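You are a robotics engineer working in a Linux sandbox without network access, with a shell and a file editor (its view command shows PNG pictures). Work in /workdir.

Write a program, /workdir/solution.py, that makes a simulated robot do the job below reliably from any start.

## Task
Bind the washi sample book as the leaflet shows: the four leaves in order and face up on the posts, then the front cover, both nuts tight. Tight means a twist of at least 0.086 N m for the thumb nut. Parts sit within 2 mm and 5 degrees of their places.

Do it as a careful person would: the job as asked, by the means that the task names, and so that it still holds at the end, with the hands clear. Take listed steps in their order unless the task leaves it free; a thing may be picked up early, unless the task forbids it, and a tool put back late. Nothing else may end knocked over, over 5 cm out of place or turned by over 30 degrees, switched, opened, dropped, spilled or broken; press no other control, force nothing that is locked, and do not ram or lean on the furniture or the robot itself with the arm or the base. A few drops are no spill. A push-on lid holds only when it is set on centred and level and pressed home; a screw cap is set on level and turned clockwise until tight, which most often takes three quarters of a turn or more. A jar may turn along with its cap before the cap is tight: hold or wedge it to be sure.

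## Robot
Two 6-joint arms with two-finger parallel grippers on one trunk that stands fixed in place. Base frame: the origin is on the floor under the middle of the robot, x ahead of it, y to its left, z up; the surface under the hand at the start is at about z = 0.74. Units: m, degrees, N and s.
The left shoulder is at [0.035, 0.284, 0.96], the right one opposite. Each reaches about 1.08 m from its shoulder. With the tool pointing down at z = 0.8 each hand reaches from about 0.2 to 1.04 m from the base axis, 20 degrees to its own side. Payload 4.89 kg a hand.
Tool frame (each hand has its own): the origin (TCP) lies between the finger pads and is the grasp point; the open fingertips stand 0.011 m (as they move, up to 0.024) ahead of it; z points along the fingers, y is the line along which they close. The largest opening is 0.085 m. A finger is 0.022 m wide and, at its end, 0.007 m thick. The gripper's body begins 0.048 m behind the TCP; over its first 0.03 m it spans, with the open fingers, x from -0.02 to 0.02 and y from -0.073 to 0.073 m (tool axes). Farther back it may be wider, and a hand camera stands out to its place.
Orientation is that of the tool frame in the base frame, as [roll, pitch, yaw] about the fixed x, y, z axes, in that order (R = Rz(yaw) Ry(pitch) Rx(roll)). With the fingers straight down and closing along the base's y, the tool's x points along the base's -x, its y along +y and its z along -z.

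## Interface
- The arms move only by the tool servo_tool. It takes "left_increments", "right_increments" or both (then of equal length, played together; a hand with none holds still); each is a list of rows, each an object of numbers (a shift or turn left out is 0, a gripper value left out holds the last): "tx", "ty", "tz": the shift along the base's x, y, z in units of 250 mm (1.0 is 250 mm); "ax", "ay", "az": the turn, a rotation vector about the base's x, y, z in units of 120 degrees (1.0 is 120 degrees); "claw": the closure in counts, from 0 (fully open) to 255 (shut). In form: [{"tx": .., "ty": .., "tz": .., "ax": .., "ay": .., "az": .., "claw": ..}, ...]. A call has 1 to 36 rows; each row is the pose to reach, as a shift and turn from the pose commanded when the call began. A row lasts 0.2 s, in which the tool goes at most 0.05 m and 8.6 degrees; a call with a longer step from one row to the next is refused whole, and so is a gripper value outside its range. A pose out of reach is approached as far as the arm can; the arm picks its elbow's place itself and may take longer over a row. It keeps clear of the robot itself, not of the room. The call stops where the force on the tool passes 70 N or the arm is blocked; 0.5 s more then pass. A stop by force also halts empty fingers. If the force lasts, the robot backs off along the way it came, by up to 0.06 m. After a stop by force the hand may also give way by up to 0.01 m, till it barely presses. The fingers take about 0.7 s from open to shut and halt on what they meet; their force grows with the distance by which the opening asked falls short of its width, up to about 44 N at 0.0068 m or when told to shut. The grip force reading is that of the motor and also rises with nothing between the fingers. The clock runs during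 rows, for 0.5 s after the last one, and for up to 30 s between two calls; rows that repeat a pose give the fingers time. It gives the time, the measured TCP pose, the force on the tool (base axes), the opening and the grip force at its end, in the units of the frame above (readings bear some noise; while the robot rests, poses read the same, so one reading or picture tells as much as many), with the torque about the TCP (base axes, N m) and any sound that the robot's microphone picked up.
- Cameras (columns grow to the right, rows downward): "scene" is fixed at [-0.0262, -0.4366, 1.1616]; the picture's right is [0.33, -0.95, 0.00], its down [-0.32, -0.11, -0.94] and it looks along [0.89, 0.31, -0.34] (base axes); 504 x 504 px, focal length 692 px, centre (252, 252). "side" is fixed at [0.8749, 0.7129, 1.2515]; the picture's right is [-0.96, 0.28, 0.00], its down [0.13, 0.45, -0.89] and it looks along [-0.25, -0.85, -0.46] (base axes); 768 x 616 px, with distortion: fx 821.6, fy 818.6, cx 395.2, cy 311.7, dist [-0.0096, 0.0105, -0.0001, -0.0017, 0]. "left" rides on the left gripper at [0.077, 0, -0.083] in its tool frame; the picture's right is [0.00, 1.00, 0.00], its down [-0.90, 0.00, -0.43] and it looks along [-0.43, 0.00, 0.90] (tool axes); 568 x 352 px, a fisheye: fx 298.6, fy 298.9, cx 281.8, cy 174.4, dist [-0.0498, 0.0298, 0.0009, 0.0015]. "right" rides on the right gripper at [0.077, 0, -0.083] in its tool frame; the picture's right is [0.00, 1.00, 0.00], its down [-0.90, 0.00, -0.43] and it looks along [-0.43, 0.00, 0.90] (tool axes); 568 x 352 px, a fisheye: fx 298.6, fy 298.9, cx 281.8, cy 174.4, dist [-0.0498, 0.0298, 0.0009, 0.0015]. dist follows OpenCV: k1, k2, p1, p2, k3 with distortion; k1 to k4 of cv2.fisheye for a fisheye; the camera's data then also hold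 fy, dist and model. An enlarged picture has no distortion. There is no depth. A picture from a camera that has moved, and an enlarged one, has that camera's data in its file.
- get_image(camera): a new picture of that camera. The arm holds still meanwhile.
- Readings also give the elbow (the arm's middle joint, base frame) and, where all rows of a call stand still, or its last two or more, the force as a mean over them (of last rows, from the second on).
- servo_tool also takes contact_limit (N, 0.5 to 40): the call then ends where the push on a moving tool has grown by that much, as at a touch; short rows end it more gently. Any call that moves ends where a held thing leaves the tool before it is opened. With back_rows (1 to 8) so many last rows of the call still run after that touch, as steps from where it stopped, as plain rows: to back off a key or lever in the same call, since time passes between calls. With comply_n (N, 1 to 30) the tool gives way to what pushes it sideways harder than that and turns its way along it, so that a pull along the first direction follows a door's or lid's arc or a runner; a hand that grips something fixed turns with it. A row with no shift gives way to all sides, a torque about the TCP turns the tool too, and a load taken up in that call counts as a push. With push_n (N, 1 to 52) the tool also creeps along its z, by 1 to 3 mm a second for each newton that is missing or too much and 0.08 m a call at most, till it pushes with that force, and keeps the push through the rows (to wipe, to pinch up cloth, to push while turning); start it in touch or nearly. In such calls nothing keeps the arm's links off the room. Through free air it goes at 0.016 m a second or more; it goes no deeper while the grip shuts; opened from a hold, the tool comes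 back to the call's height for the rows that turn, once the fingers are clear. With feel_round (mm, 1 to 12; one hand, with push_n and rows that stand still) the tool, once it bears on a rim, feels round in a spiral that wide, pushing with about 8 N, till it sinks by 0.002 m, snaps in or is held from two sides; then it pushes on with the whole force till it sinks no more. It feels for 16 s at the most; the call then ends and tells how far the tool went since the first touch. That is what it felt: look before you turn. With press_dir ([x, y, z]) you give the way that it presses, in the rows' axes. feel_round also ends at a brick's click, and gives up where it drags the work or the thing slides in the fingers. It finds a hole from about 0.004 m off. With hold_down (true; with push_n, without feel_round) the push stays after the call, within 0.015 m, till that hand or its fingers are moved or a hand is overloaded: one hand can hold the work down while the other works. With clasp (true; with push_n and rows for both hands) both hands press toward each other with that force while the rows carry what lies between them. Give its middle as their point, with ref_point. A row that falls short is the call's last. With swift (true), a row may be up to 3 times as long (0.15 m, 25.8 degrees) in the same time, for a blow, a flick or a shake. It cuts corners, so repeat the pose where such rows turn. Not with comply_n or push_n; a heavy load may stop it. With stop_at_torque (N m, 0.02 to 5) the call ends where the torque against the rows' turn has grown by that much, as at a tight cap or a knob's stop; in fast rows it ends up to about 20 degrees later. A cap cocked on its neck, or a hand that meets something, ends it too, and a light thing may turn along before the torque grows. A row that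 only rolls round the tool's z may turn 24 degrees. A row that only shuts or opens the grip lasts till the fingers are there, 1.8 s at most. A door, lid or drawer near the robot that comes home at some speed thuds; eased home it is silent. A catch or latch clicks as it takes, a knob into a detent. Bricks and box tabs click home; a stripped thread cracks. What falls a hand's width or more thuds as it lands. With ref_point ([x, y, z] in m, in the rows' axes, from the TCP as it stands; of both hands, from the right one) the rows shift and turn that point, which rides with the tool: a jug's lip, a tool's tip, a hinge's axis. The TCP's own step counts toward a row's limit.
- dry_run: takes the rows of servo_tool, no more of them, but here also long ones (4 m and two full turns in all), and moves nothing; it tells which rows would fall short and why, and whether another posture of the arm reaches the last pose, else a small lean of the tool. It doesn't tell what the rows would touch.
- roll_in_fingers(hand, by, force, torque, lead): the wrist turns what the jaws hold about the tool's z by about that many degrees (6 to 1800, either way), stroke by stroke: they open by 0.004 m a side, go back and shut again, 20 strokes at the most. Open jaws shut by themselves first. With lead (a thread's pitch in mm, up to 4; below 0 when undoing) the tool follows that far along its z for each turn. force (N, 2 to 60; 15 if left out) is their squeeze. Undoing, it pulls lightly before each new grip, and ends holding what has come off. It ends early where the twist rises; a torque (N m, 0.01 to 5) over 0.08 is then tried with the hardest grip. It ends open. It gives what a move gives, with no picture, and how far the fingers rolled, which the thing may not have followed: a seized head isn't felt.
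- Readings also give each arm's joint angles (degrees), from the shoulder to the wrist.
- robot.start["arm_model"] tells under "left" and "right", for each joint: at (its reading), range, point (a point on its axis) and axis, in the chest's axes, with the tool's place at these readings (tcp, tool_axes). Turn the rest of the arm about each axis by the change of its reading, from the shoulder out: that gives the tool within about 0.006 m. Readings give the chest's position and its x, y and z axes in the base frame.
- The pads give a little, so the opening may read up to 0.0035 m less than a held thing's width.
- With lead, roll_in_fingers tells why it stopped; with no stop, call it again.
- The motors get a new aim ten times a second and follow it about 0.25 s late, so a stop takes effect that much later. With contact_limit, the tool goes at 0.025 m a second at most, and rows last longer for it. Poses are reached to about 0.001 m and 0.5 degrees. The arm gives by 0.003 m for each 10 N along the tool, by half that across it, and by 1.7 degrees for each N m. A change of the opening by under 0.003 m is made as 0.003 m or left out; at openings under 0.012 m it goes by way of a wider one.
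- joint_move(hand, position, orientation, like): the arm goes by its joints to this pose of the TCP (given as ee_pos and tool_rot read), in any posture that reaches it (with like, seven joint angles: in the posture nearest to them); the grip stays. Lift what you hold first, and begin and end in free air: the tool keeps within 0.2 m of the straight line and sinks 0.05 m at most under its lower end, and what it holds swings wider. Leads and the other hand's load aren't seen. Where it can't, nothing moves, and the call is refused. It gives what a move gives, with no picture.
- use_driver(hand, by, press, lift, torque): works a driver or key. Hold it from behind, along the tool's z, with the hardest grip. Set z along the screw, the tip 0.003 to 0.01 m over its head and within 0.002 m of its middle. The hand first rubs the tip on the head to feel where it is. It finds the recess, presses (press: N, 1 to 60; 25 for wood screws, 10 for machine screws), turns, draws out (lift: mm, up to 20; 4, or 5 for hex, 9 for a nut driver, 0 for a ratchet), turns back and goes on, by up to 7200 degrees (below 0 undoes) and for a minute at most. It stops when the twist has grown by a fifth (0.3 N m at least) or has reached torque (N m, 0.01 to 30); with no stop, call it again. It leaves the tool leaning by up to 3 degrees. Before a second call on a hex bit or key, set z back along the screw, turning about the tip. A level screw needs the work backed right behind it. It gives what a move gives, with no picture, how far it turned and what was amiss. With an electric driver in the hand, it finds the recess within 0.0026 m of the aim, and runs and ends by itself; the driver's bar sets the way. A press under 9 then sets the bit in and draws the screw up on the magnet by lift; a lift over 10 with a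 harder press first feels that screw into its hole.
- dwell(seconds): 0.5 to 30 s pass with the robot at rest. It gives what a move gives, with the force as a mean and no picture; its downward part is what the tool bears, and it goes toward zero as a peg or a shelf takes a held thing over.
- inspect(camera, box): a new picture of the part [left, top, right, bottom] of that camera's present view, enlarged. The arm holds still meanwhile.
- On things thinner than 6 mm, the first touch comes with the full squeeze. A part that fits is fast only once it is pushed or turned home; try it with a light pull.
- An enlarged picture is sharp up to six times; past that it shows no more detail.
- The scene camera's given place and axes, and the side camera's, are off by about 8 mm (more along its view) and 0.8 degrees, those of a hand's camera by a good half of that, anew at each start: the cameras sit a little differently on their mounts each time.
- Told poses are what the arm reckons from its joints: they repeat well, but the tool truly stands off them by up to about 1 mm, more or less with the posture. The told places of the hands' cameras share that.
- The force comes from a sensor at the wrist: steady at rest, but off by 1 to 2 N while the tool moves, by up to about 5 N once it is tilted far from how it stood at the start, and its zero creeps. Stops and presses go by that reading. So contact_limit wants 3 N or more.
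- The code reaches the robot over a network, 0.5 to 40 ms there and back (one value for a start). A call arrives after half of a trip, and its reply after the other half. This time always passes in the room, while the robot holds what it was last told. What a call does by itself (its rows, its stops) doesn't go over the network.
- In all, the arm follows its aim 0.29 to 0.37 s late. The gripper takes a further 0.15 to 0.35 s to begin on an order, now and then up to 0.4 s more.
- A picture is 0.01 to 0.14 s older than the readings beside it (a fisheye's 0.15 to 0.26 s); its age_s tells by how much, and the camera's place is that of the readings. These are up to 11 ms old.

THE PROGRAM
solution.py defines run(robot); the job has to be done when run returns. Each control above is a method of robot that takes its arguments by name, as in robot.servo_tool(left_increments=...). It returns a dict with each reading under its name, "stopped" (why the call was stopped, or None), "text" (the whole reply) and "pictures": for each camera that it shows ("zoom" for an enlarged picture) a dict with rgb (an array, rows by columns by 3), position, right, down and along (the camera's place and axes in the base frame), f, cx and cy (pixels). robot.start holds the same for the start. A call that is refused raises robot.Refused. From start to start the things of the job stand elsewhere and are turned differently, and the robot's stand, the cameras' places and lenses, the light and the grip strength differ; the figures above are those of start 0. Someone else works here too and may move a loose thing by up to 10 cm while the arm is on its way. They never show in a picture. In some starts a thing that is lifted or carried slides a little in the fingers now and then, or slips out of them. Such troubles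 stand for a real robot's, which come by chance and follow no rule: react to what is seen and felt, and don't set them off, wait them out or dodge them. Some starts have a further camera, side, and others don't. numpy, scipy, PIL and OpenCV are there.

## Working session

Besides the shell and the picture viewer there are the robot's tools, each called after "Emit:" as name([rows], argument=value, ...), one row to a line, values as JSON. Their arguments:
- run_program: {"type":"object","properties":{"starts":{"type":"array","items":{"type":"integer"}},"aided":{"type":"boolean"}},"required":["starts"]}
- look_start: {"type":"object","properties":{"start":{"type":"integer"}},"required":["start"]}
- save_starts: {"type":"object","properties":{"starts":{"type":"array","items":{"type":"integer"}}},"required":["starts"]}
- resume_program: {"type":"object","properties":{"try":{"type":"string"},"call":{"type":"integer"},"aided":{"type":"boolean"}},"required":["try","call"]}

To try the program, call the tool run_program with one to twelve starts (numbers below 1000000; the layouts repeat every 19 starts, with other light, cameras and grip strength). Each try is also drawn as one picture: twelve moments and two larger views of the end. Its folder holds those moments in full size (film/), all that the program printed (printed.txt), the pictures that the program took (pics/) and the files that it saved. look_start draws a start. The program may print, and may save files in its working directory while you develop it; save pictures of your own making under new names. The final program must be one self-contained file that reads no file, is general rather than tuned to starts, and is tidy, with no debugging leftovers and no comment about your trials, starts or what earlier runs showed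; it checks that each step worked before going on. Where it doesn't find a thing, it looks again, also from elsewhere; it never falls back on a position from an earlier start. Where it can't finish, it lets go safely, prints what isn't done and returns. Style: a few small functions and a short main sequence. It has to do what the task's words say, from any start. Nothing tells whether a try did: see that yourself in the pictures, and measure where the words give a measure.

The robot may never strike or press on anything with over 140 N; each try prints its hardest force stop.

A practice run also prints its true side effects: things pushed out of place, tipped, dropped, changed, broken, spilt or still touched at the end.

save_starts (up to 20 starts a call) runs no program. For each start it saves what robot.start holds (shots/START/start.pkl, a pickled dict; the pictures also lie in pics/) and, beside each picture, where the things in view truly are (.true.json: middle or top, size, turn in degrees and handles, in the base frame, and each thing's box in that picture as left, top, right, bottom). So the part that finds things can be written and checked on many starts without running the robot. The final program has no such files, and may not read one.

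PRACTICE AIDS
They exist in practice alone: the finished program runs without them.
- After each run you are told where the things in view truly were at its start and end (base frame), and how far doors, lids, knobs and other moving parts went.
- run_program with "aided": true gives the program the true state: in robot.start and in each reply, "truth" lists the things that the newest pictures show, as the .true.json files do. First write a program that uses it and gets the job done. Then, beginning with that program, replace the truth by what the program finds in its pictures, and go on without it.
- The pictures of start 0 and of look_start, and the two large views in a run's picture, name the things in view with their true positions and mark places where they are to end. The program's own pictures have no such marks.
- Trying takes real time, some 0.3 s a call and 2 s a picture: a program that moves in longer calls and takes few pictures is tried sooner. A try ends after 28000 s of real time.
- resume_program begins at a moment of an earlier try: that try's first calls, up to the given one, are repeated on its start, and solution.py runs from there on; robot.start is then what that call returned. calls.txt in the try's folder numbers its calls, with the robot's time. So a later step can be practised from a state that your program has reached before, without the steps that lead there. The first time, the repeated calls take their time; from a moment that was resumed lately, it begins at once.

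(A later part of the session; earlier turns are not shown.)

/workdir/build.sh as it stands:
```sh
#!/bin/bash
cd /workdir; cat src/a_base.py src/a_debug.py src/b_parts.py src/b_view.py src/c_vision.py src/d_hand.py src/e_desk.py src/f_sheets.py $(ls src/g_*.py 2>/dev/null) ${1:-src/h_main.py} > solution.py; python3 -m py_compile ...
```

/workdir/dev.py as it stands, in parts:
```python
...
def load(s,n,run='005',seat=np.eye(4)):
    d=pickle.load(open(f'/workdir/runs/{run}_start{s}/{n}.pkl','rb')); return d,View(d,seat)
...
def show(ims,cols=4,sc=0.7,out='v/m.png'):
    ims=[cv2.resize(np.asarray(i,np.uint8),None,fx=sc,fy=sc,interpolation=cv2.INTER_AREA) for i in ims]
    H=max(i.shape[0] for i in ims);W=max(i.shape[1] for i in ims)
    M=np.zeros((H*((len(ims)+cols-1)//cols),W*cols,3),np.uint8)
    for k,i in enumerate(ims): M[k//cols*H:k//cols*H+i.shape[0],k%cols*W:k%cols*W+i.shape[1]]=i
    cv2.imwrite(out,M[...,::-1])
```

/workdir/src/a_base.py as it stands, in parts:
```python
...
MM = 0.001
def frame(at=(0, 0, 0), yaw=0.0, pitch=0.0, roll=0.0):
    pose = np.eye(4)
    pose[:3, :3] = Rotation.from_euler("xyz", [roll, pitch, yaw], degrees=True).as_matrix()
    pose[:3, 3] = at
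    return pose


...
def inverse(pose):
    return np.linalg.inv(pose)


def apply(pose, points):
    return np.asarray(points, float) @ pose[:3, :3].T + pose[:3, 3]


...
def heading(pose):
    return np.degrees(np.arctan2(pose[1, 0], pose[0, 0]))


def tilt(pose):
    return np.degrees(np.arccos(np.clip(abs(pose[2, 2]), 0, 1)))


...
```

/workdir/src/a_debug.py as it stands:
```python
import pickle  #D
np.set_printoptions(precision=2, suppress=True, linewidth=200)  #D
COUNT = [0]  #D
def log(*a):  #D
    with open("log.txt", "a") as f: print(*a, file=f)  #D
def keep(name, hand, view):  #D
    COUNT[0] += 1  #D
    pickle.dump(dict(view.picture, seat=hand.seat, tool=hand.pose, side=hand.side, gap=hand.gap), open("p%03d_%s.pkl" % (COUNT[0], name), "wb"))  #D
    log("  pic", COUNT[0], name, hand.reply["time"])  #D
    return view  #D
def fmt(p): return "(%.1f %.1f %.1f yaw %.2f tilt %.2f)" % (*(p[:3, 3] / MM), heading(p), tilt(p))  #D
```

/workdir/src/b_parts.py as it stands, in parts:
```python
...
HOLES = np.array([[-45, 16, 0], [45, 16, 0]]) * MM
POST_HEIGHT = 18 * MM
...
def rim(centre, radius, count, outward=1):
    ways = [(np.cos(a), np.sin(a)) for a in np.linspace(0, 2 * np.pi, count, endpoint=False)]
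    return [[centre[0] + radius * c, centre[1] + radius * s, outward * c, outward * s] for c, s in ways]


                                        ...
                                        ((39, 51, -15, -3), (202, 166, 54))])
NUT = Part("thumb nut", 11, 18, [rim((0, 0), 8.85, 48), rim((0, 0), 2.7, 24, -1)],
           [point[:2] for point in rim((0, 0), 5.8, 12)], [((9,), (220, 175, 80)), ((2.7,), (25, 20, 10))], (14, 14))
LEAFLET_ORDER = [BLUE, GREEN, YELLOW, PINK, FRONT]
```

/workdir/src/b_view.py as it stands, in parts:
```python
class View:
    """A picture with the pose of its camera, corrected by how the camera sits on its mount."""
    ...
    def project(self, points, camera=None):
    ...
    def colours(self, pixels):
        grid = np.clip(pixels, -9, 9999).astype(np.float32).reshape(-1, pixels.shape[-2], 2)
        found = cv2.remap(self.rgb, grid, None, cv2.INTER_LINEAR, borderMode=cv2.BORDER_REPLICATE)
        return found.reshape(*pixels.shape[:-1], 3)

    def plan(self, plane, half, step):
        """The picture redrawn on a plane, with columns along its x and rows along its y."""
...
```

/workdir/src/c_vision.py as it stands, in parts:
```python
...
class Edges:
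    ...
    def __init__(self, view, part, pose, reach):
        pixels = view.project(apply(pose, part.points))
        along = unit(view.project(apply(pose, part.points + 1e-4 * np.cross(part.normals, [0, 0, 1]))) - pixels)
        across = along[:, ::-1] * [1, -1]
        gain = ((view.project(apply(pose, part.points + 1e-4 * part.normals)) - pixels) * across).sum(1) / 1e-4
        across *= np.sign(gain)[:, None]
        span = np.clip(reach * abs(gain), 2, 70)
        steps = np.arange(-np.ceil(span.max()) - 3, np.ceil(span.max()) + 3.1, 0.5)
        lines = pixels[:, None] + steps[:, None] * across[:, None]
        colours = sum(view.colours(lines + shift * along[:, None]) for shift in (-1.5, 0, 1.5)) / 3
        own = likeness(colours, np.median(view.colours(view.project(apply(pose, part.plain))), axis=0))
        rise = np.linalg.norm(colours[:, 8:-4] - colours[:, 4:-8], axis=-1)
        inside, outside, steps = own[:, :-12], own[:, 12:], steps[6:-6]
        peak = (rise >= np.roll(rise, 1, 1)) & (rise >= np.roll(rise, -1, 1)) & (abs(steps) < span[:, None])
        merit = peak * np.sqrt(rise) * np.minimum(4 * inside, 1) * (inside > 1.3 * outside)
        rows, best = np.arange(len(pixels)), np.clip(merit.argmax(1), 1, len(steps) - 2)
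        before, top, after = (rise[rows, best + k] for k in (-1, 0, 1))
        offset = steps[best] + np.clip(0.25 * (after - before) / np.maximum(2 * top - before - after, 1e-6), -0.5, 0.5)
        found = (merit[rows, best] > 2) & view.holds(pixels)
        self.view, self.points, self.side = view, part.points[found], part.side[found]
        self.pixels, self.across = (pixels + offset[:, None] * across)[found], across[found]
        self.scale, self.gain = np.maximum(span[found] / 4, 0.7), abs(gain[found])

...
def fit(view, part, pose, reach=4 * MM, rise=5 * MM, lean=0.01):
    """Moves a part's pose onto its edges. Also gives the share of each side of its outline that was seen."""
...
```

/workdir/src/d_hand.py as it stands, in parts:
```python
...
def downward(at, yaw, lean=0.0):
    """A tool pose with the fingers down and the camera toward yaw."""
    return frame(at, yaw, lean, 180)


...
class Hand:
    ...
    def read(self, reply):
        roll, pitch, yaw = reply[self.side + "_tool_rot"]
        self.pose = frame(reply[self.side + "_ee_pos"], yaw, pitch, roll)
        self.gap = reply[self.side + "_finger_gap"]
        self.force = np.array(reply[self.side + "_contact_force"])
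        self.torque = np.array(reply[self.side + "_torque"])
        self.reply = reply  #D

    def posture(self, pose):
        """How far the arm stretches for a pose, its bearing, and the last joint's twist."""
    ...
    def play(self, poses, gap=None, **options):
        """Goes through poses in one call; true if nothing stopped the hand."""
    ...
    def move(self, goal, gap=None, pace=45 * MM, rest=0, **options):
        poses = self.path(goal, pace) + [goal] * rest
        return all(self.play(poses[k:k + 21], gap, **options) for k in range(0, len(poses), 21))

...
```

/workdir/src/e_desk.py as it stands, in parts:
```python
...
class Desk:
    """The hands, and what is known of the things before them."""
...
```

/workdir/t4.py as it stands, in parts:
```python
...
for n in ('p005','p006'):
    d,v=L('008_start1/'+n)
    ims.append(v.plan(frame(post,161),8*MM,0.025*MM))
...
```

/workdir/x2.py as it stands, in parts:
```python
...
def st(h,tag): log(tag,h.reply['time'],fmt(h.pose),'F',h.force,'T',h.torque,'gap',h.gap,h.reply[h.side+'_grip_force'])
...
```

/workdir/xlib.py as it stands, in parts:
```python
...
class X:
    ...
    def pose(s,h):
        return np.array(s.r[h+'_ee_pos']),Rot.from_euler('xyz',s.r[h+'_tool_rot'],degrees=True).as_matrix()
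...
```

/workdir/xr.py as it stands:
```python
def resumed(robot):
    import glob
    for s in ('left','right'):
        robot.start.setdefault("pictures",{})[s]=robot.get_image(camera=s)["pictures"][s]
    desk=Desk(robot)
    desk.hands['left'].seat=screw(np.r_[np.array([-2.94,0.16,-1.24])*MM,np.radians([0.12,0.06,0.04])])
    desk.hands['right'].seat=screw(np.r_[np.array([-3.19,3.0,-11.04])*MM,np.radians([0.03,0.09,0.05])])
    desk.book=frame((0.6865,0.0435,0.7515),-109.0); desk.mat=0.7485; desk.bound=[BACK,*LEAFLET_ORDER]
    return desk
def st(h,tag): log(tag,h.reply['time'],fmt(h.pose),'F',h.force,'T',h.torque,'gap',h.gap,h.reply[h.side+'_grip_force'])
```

View /workdir/v/m.png

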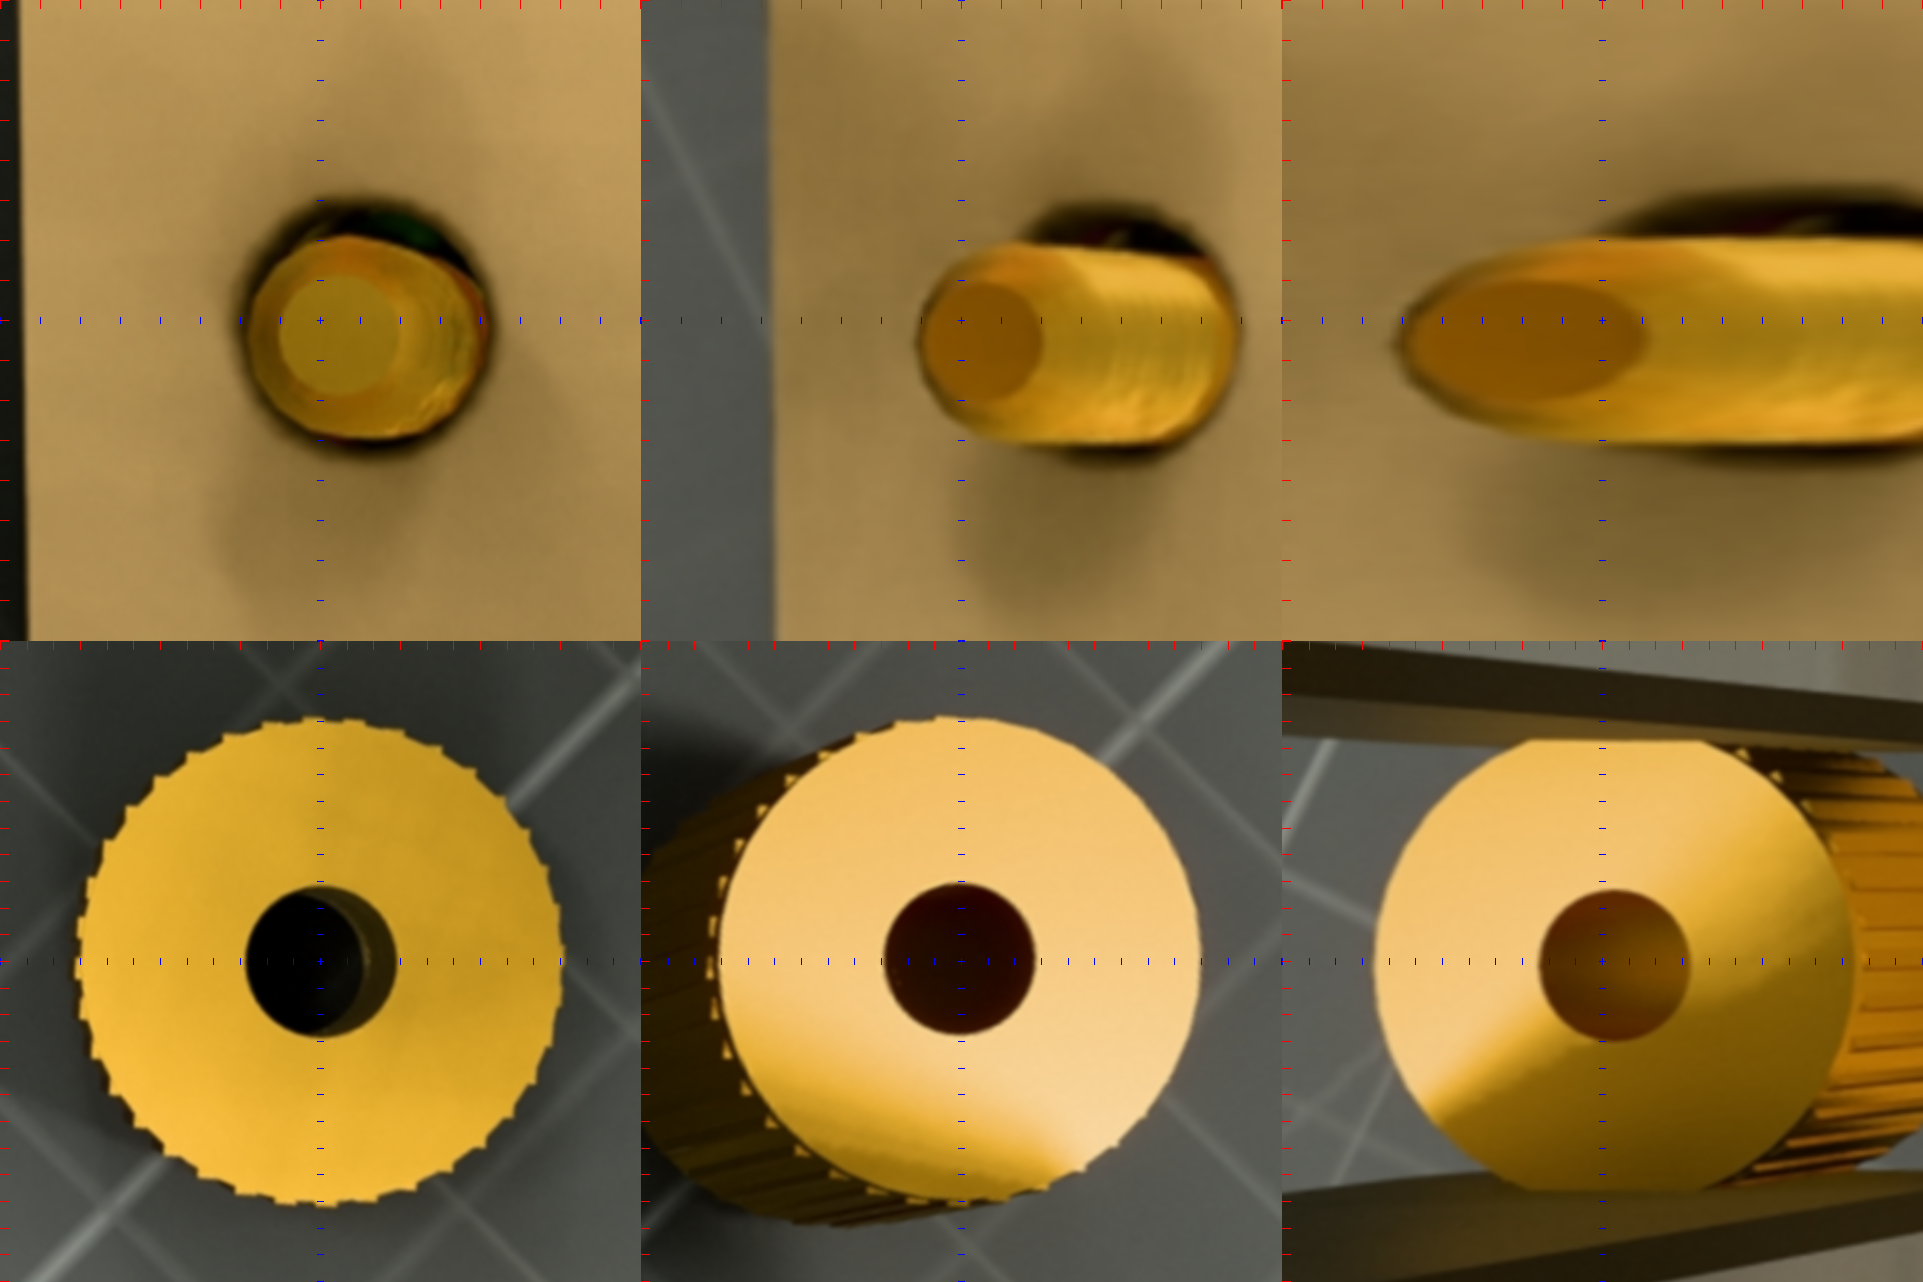

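```bash
cd /workdir && python3 - <<'E'
s=open('src/b_parts.py').read()
s=s.replace('[rim((0, 0), 8.85, 48), rim((0, 0), 2.7, 24, -1)]','[rim((0, 0), 9, 48), rim((0, 0), 2.8, 32, -1)]').replace('((2.7,), (25, 20, 10))','((2.8,), (25, 20, 10))')
open('src/b_parts.py','w').write(s)
s=open('src/c_vision.py').read()
s=s.replace('''        merit = peak * np.sqrt(rise) * np.minimum(4 * inside, 1) * (inside > 1.3 * outside)
''','''        merit = peak * np.sqrt(rise) * (part is NUT or np.minimum(4 * inside, 1) * (inside > 1.3 * outside))
''')
s+='''

def sharpest(view, points, normals, half):
    """The level shift of an outline that lays it on the picture's edges, and how clearly it beats other shifts."""
    def sharpness(shifts):
        inner, outer = (view.colours(view.project(points + side * 0.17 * MM * normals + shifts[:, None])) for side in (-1, 1))
        return np.sqrt(np.linalg.norm(outer - inner, axis=-1)).mean(1)

    best, margin = np.zeros(3), None
    for span, step in ((half, 0.2 * MM), (0.25 * MM, 0.05 * MM)):
        ticks = np.arange(-span, span + step / 2, step)
        shifts = best + [(x, y, 0) for x in ticks for y in ticks]
        scores = sharpness(shifts)
        best = shifts[scores.argmax()]
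        margin = margin or scores.max() / np.median(scores)
    return best, margin


def find_post(view, tip, length, half=2.4 * MM):
    """Where the tip of a post is that is expected at tip and stands out by length, and how clearly it shows."""
    away = frame(tip, np.degrees(np.arctan2(*(tip - view.pose[:3, 3])[1::-1])))
    outline = [(x, y, 0, nx, ny, 0) for x, y, nx, ny in rim((0, 0), 1.5, 24)]
    outline += [(x, y, -1.5, nx, ny, 0) for x, y, nx, ny in rim((0, 0), 2.5, 32) if nx > -0.01]
    outline += [(0, 2.5 * side, -z, 0, side, 0) for side in (-1, 1) for z in np.linspace(1.5, length / MM, 10)]
    outline = np.array(outline)
    shift, margin = sharpest(view, apply(away, outline[:, :3] * MM), outline[:, 3:] @ away[:3, :3].T, half)
    return tip + shift, margin


def find_nut(view, guess, half=4 * MM, **freedom):
    """A nut's pose close to a guess, and the shares of its rim and bore that were seen."""
    shift, _ = sharpest(view, apply(guess, NUT.points), NUT.normals @ guess[:3, :3].T, half)
    return fit(view, NUT, frame(shift) @ guess, reach=0.8 * MM, **freedom)
'''
open('src/c_vision.py','w').write(s)
E
cat >> dev.py <<'E'
def L(f):
    d=pickle.load(open(sorted(glob.glob(f'/workdir/runs/{f}*.pkl'))[0],'rb')); return d,View(d,d['seat'])
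def fmt(p): return "(%.1f %.1f %.1f yaw %.2f tilt %.2f)" % (*(p[:3, 3] / MM), heading(p), tilt(p))
def crop(v,tip,found=None,half=7*MM,step=0.06*MM,r=1.5*MM):
    i=np.clip(v.plan(frame(tip),half,step),0,255).astype(np.uint8)
    if found is not None:
        c=(found-tip)[:2]/step+len(i)//2
        cv2.circle(i,tuple(np.round(c*16).astype(int).tolist()),int(r/step*16),(255,0,0),1,cv2.LINE_AA,4)
    return i
E
cat > t5.py <<'E'
from dev import *
ims=[]
B={'left':frame((.6852,.0424,.7501),-108.55),'right':frame((.6864,.0430,.7515),-109.09)}
for k,n0 in enumerate((10,16,22,28,34)):
    for j,nm in ((0,'beside'),(1,'near'),(3,'down'),(4,'after')):
        d,v=L('006_start1/p%03d'%(n0+j)); b=B[d['side']]; o='%d %6s'%(k,nm)
        for hole in HOLES[::-1]:
            tip=apply(b,hole+[0,0,POST_HEIGHT])
            t0=time.time(); p,m=find_post(v,tip,{'down':4,'after':7}.get(nm,7)*MM)
            im=crop(v,tip,p); cv2.putText(im,'%.2f'%m,(3,15),0,.55,(255,255,255),1); ims.append(im)
            o+='  %s m %.2f'%(apply(inverse(b),p)[:2]/MM-hole[:2]/MM,m)
        print(o,'%.2f'%(time.time()-t0))
show(ims,8,1)
for n,g in (('p001',frame((.5026,-.0287,.7595))),('p002',frame((.5026,-.0287,.7595))),('p003',0),('p006',0),('p007',0),('p008',0)):
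    d,v=L('008_start1/'+n)
    T=np.eye(4)
    if np.ndim(g)==0: T=d['tool']; g=T@frame((0,0,.0159),0,0,180)
    for fr in (dict(rise=1e-6,lean=1e-6),dict(lean=1e-6),dict(lean=0.05)):
        p,sh=find_nut(v,g,**fr); print(n,fmt(inverse(T)@p),sh)
E
python3 t5.py
```

```text
0 beside  [-0.17  0.05] m 2.24  [-0.28  0.06] m 1.81 0.03
0   near  [0.03 0.06] m 2.54  [-1.56 -2.9 ] m 2.22 0.03
0   down  [-0.09 -0.03] m 2.56  [-0.35 -0.06] m 2.43 0.03
0  after  [-0.08  0.08] m 2.34  [-0.24  0.08] m 2.22 0.03
1 beside  [ 0.44 -0.06] m 2.57  [ 0.3  -0.11] m 2.13 0.03
1   near  [-0.  0.] m 2.74  [ 1.41 -0.25] m 1.43 0.07
1   down  [ 0.08 -0.08] m 2.51  [ 0.07 -0.19] m 2.75 0.06
1  after  [-0.16 -0.16] m 2.57  [-0.25 -0.19] m 2.37 0.03
2 beside  [-0.4   0.24] m 2.30  [ 3.02 -1.78] m 2.23 0.03
2   near  [-0.03 -0.22] m 2.47  [ 3.31 -1.53] m 1.66 0.03
2   down  [-0.33 -0.11] m 2.22  [-0.27 -0.14] m 2.86 0.03
2  after  [-0.05 -0.02] m 2.21  [-0.05 -0.02] m 2.71 0.05
3 beside  [-0.21  0.3 ] m 2.34  [-0.38  0.19] m 1.83 0.05
3   near  [-0.03 -0.06] m 2.45  [-1.67 -3.36] m 1.90 0.05
3   down  [-0.57 -0.03] m 2.00  [-1.22  0.01] m 1.96 0.05
3  after  [-0.44  0.06] m 1.93  [-0.47 -0.  ] m 2.02 0.06
4 beside  [-0.44 -0.1 ] m 2.30  [-0.28 -0.25] m 1.66 0.05
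4   near  [-0.24  0.08] m 2.46  [-1.67 -3.36] m 1.20 0.05
4   down  [-0.43  0.01] m 1.93  [-0.63  0.16] m 1.90 0.04
4  after  [-0.22 -0.29] m 1.91  [-0.22 -0.13] m 1.89 0.03
p001 (502.6 -28.7 759.5 yaw 7.23 tilt 0.00) [1. 1.]
p001 (502.5 -28.7 760.4 yaw -0.00 tilt 0.00) [1. 1.]
p001 (502.5 -28.7 760.4 yaw -0.01 tilt 0.25) [1. 1.]
p002 (502.5 -28.8 759.5 yaw 7.00 tilt 0.00) [1. 1.]
p002 (502.3 -28.7 760.0 yaw 0.00 tilt 0.00) [1. 1.]
p002 (502.2 -28.7 760.1 yaw -0.00 tilt 0.08) [1. 1.]
p003 (0.2 -0.2 15.9 yaw 5.93 tilt 0.00) [0.88 1.  ]
p003 (0.4 -0.2 15.6 yaw 0.00 tilt 0.00) [0.9 1. ]
p003 (0.3 -0.2 15.7 yaw 0.00 tilt 0.19) [0.88 1.  ]
p006 (0.5 0.1 15.9 yaw -1.24 tilt 0.00) [0.88 1.  ]
p006 (0.5 0.1 15.8 yaw -0.00 tilt 0.00) [0.94 1.  ]
p006 (0.4 0.1 15.9 yaw 0.00 tilt 0.13) [0.94 1.  ]
p007 (0.4 0.0 15.9 yaw -0.59 tilt 0.00) [0.9 1. ]
p007 (0.4 0.0 15.9 yaw -0.00 tilt 0.00) [0.88 1.  ]
p007 (0.5 0.0 15.7 yaw -0.00 tilt 0.17) [0.88 1.  ]
p008 (0.3 -0.2 15.9 yaw 4.23 tilt 0.00) [0.9 1. ]
p008 (0.5 -0.2 15.6 yaw -0.00 tilt 0.00) [0.85 1.  ]
p008 (0.7 -0.2 15.4 yaw 0.01 tilt 0.34) [0.83 1.  ]
```

View /workdir/v/m.png

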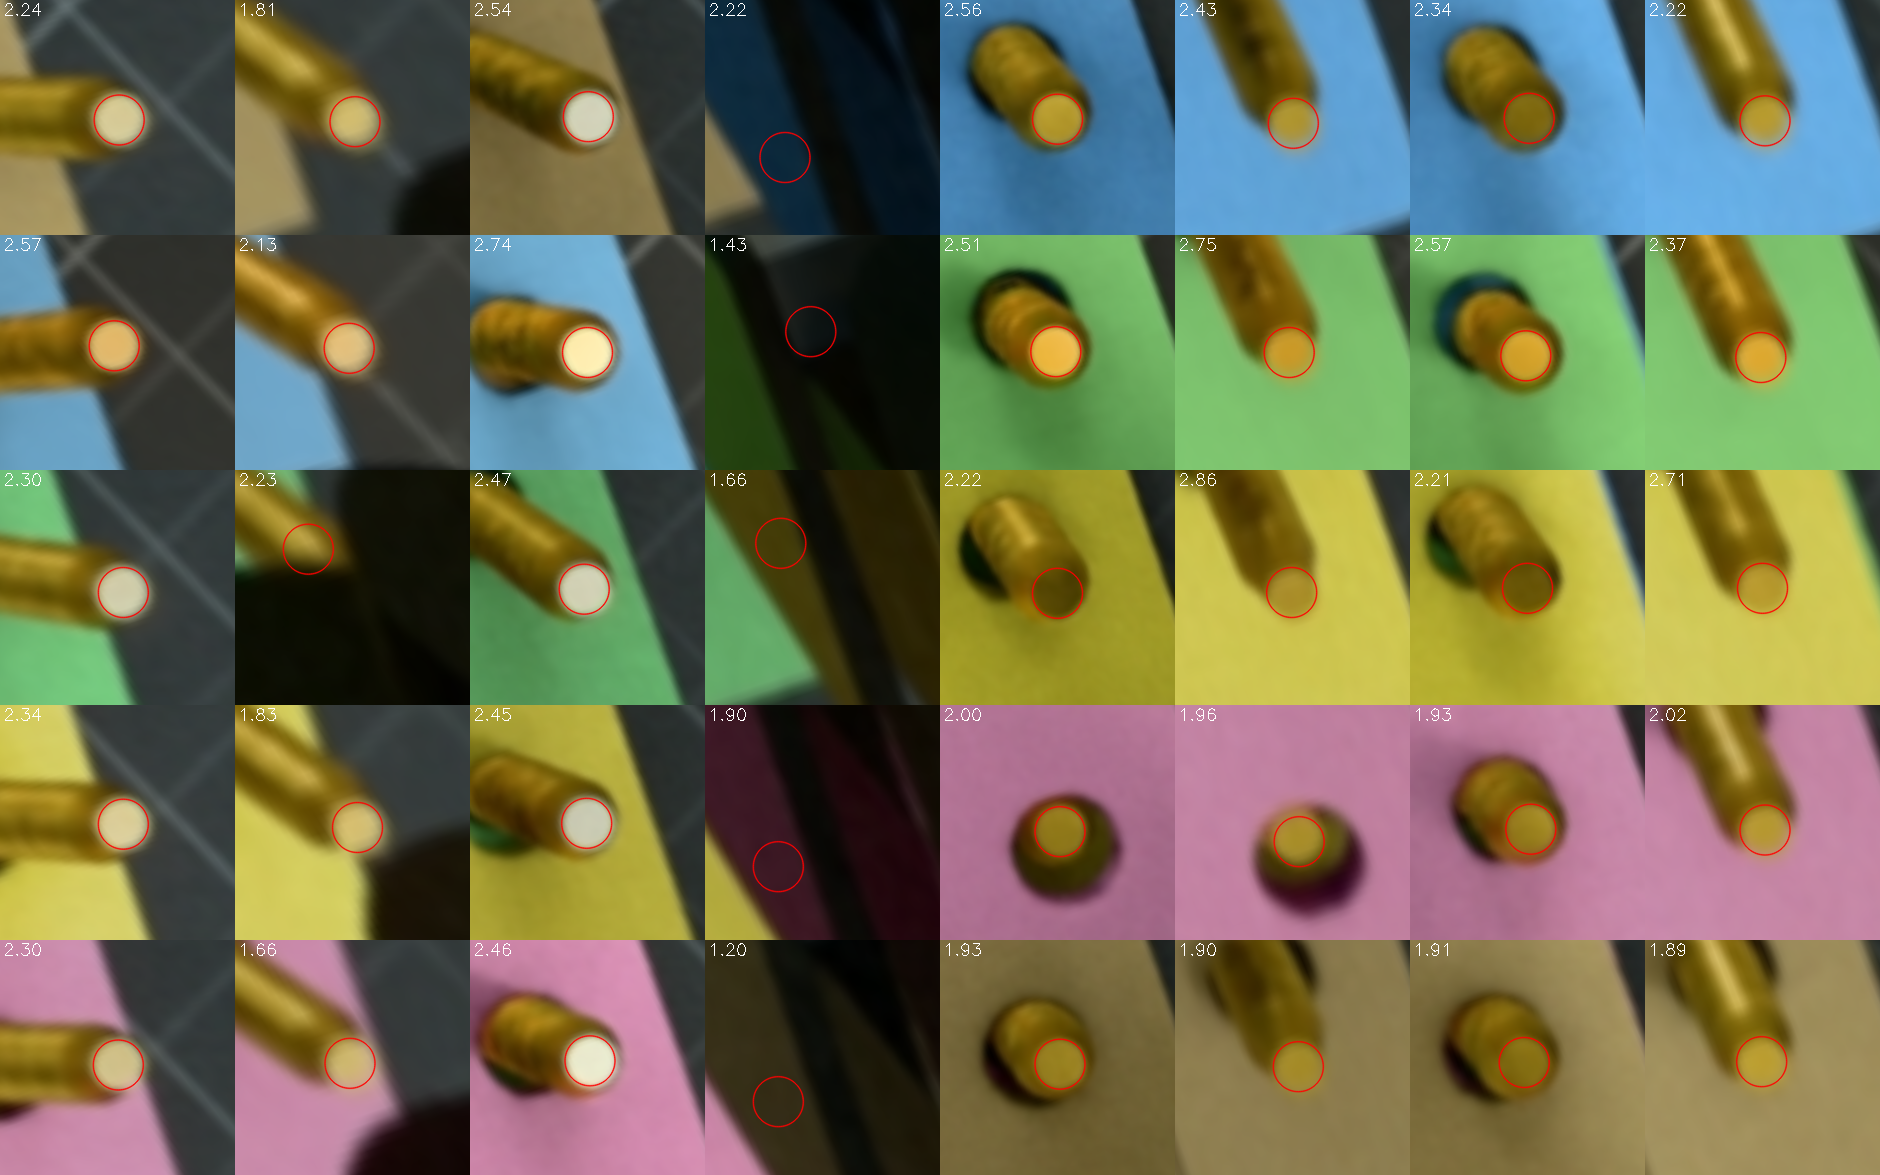

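```bash
cd /workdir && cat xr.py > x2.py; cat >> x2.py <<'E'
def run(robot):
    desk=Desk(robot); h=desk.hands['left']
    def tail(): 
        t=h.reply['text']; log('   stopped=',h.reply['stopped'],'|',t[t.index('chest axes'):].split('\n')[1:], [k for k in h.reply if not k.startswith(('left_','right_'))])
    h.move(downward((0.9,0.4,1.0),180),rest=1); st(h,'a'); tail()
    h.move(downward((1.02,0.4,1.0),180),rest=1); st(h,'b'); tail()
    h.aim=h.pose
    h.move(frame((-.1,0,0))@h.aim,rest=1); st(h,'c'); tail()
    h.move(downward((0.7,-0.1,1.05),180),rest=1); st(h,'d'); tail()
    h.move(downward((0.67,-0.25,1.05),180),rest=1); st(h,'e'); tail()
    h.aim=h.pose
    h.move(downward((0.6,0.3,1.05),180),rest=1); st(h,'f'); tail()
    b=h.posture(h.aim)[1]
    h.move(downward((0.6,0.3,1.05),b+180+165),rest=1); st(h,'g'); tail(); log(h.reply['left_joint angles'])
    a=h.aim
    t=h.reply['time']; h.play([a@frame(yaw=23.5*k) for k in range(1,15)]); st(h,'roll %.1f'%(h.reply['time']-t)); tail(); log(h.reply['left_joint angles'])
    t=h.reply['time']; h.play([h.aim@frame(yaw=-23.5*k) for k in range(1,15)],20*MM); st(h,'roll %.1f'%(h.reply['time']-t)); tail(); log(h.reply['left_joint angles'])
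    t=h.reply['time']; h.play([h.aim],0); st(h,'shut %.1f'%(h.reply['time']-t)); tail()
    t=h.reply['time']; h.play([h.aim],28*MM); st(h,'open %.1f'%(h.reply['time']-t)); tail()
    t=h.reply['time']; h.play([h.aim@frame(yaw=-5*k) for k in range(1,7)]); st(h,'over %.1f'%(h.reply['time']-t)); tail(); log(h.reply['left_joint angles'])
E
./build.sh x2.py
```

```text
691 solution.py
```

Emit:
run_program(starts=[1])

```text
start 1: the program ran to its end; ended at 33 s after 13 calls; force stops 0; side effects: none; picture: runs/014_start1/film.png
truly, at the start (base frame, m): back cover middle [0.682, 0.044, 0.758], turned -109.0 degrees; blue sample leaf middle [0.857, 0.178, 0.763], turned -133.0 degrees; green sample leaf middle [0.612, -0.186, 0.763], turned -138.0 degrees; yellow sample leaf middle [0.92, 0.114, 0.763], turned -137.0 degrees; pink sample leaf middle [0.793, 0.241, 0.763], turned -132.0 degrees; front cover middle [0.552, -0.125, 0.763], turned -133.0 degrees; thumb nut middle [0.502, -0.029, 0.753], turned -131.0 degrees; thumb nut middle [0.459, -0.086, 0.753], turned -31.0 degrees; sample book leaflet middle [0.832, -0.239, 0.873], turned -135.0 degrees; short leaf rest middle [0.583, -0.157, 0.755], turned -135.0 degrees; long leaf rest middle [0.86, 0.175, 0.755], turned -135.0 degrees; black work mat middle [0.679, 0.051, 0.744], turned -135.0 degrees
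truly, at the end (base frame, m): back cover middle [0.682, 0.044, 0.758], turned -109.0 degrees; blue sample leaf middle [0.857, 0.178, 0.763], turned -133.0 degrees; green sample leaf middle [0.612, -0.186, 0.763], turned -138.0 degrees; yellow sample leaf middle [0.92, 0.114, 0.763], turned -137.0 degrees; pink sample leaf middle [0.793, 0.241, 0.763], turned -132.0 degrees; front cover middle [0.552, -0.125, 0.763], turned -133.0 degrees; thumb nut middle [0.502, -0.029, 0.753], turned -131.0 degrees; thumb nut middle [0.459, -0.086, 0.753], turned -31.0 degrees; sample book leaflet middle [0.832, -0.239, 0.873], turned -135.0 degrees; short leaf rest middle [0.583, -0.157, 0.755], turned -135.0 degrees; black work mat middle [0.679, 0.051, 0.744], turned -135.0 degrees; long leaf rest middle [0.86, 0.175, 0.755], turned -135.0 degrees
```

```bash
cd /workdir && cat runs/014_start1/log.txt | cut -c1-520
```

```text
a 2.7 (900.0 399.9 1000.0 yaw 179.90 tilt 0.10) F [ 0.   0.1 -0.1] T [-0.03  0.   -0.01] gap 0.0853 0.2
   stopped= None | [] ['stopped', 'text', 'time', "left joints allow a turn about the tool's z of", 'chest position', 'chest axes', 'pictures']
   STOP left 4.1 None off [-81.7  -0.2  -0.9] F [-0.2  0.   0.3]
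b 4.1 (938.3 399.8 999.1 yaw 179.90 tilt 0.32) F [-0.2  0.   0.3] T [-0.02 -0.04  0.01] gap 0.0853 0.1
   stopped= None | [] ['stopped', 'text', 'time', 'left hand out of reach, approached as far as the arm can', "left joints allow a turn about the tool's z of", 'chest position', 'chest axes', 'pictures']
c 6.2 (838.1 399.9 999.7 yaw 179.90 tilt 0.22) F [ 0.4  0.4 -0.2] T [-0.05  0.04  0.  ] gap 0.0853 0.1
   stopped= None | [] ['stopped', 'text', 'time', "left joints allow a turn about the tool's z of", 'chest position', 'chest axes', 'pictures']
d 10.1 (699.6 -100.1 1049.7 yaw 179.90 tilt 0.10) F [-0.1  0.5  0.2] T [-0.07 -0.02  0.  ] gap 0.0853 0.0
   stopped= None | [] ['stopped', 'text', 'time', "left joints allow a turn about the tool's z of", 'chest position', 'chest axes', 'pictures']
   STOP left 11.5 None off [14.8 81.3 -0.1] F [0.1 0.6 0.3]
e 11.5 (684.8 -168.7 1049.9 yaw 179.90 tilt 0.32) F [0.1 0.6 0.3] T [-0.08  0.04 -0.01] gap 0.0853 0.0
   stopped= None | [] ['stopped', 'text', 'time', 'left hand out of reach, approached as far as the arm can', "left joints allow a turn about the tool's z of", 'chest position', 'chest axes', 'pictures']
f 15.2 (599.9 299.6 1049.7 yaw -179.60 tilt 0.10) F [0.  0.3 0.4] T [-0.04  0.01  0.  ] gap 0.0853 0.0
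   stopped= None | [] ['stopped', 'text', 'time', "left joints allow a turn about the tool's z of", 'chest position', 'chest axes', 'pictures']
g 21.6 (600.2 299.5 1049.7 yaw -13.20 tilt 0.51) F [0.2 0.7 0. ] T [-0.1   0.04  0.01] gap 0.0853 0.0
   stopped= None | [] ['stopped', 'text', 'time', "left joints allow a turn about the tool's z of", 'chest position', 'chest axes', 'pictures']
[-1.3, 7.4, 0.0, 95.8, 103.5, 90.4, 165.5]
roll 3.5 25.1 (600.4 299.5 1050.0 yaw 17.80 tilt 0.22) F [-0.1  0.3 -0.1] T [-0.07  0.    0.01] gap 0.0853 0.1
   stopped= None | [] ['stopped', 'text', 'time', "left joints allow a turn about the tool's z of", 'chest position', 'chest axes', 'pictures']
[-1.4, 7.6, 0.0, 95.5, 103.0, 90.2, -163.5]
roll 3.4 28.5 (600.3 299.7 1050.0 yaw -13.20 tilt 0.20) F [0.  0.7 0.2] T [-0.08 -0.01 -0.01] gap 0.02 0.0
   stopped= None | [] ['stopped', 'text', 'time', "left joints allow a turn about the tool's z of", 'chest position', 'chest axes', 'pictures']
[-1.4, 7.5, 0.0, 95.7, 103.3, 90.2, 165.5]
shut 1.3 29.8 (600.3 299.7 1050.0 yaw -13.10 tilt 0.20) F [-0.2  0.6 -0.1] T [-0.07 -0.04 -0.01] gap 0.0 26.1
   stopped= None | [] ['stopped', 'text', 'time', "left joints allow a turn about the tool's z of", 'chest position', 'chest axes', 'pictures']
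open 1.5 31.3 (600.3 299.7 1050.0 yaw -13.10 tilt 0.20) F [ 0.1  0.6 -0.2] T [-0.07  0.    0.  ] gap 0.0281 0.2
   stopped= None | [] ['stopped', 'text', 'time', "left joints allow a turn about the tool's z of", 'chest position', 'chest axes', 'pictures']
over 1.3 32.6 (600.4 301.1 1049.7 yaw -3.20 tilt 0.20) F [-0.3  0.5  0. ] T [-0.09 -0.04 -0.02] gap 0.0281 0.0
   stopped= None | [] ['stopped', 'text', 'time', 'left hand out of reach, approached as far as the arm can', "left joints allow a turn about the tool's z of", 'chest position', 'chest axes', 'pictures']
[-1.5, 7.5, 0.0, 95.7, 103.2, 90.2, 175.3]
```

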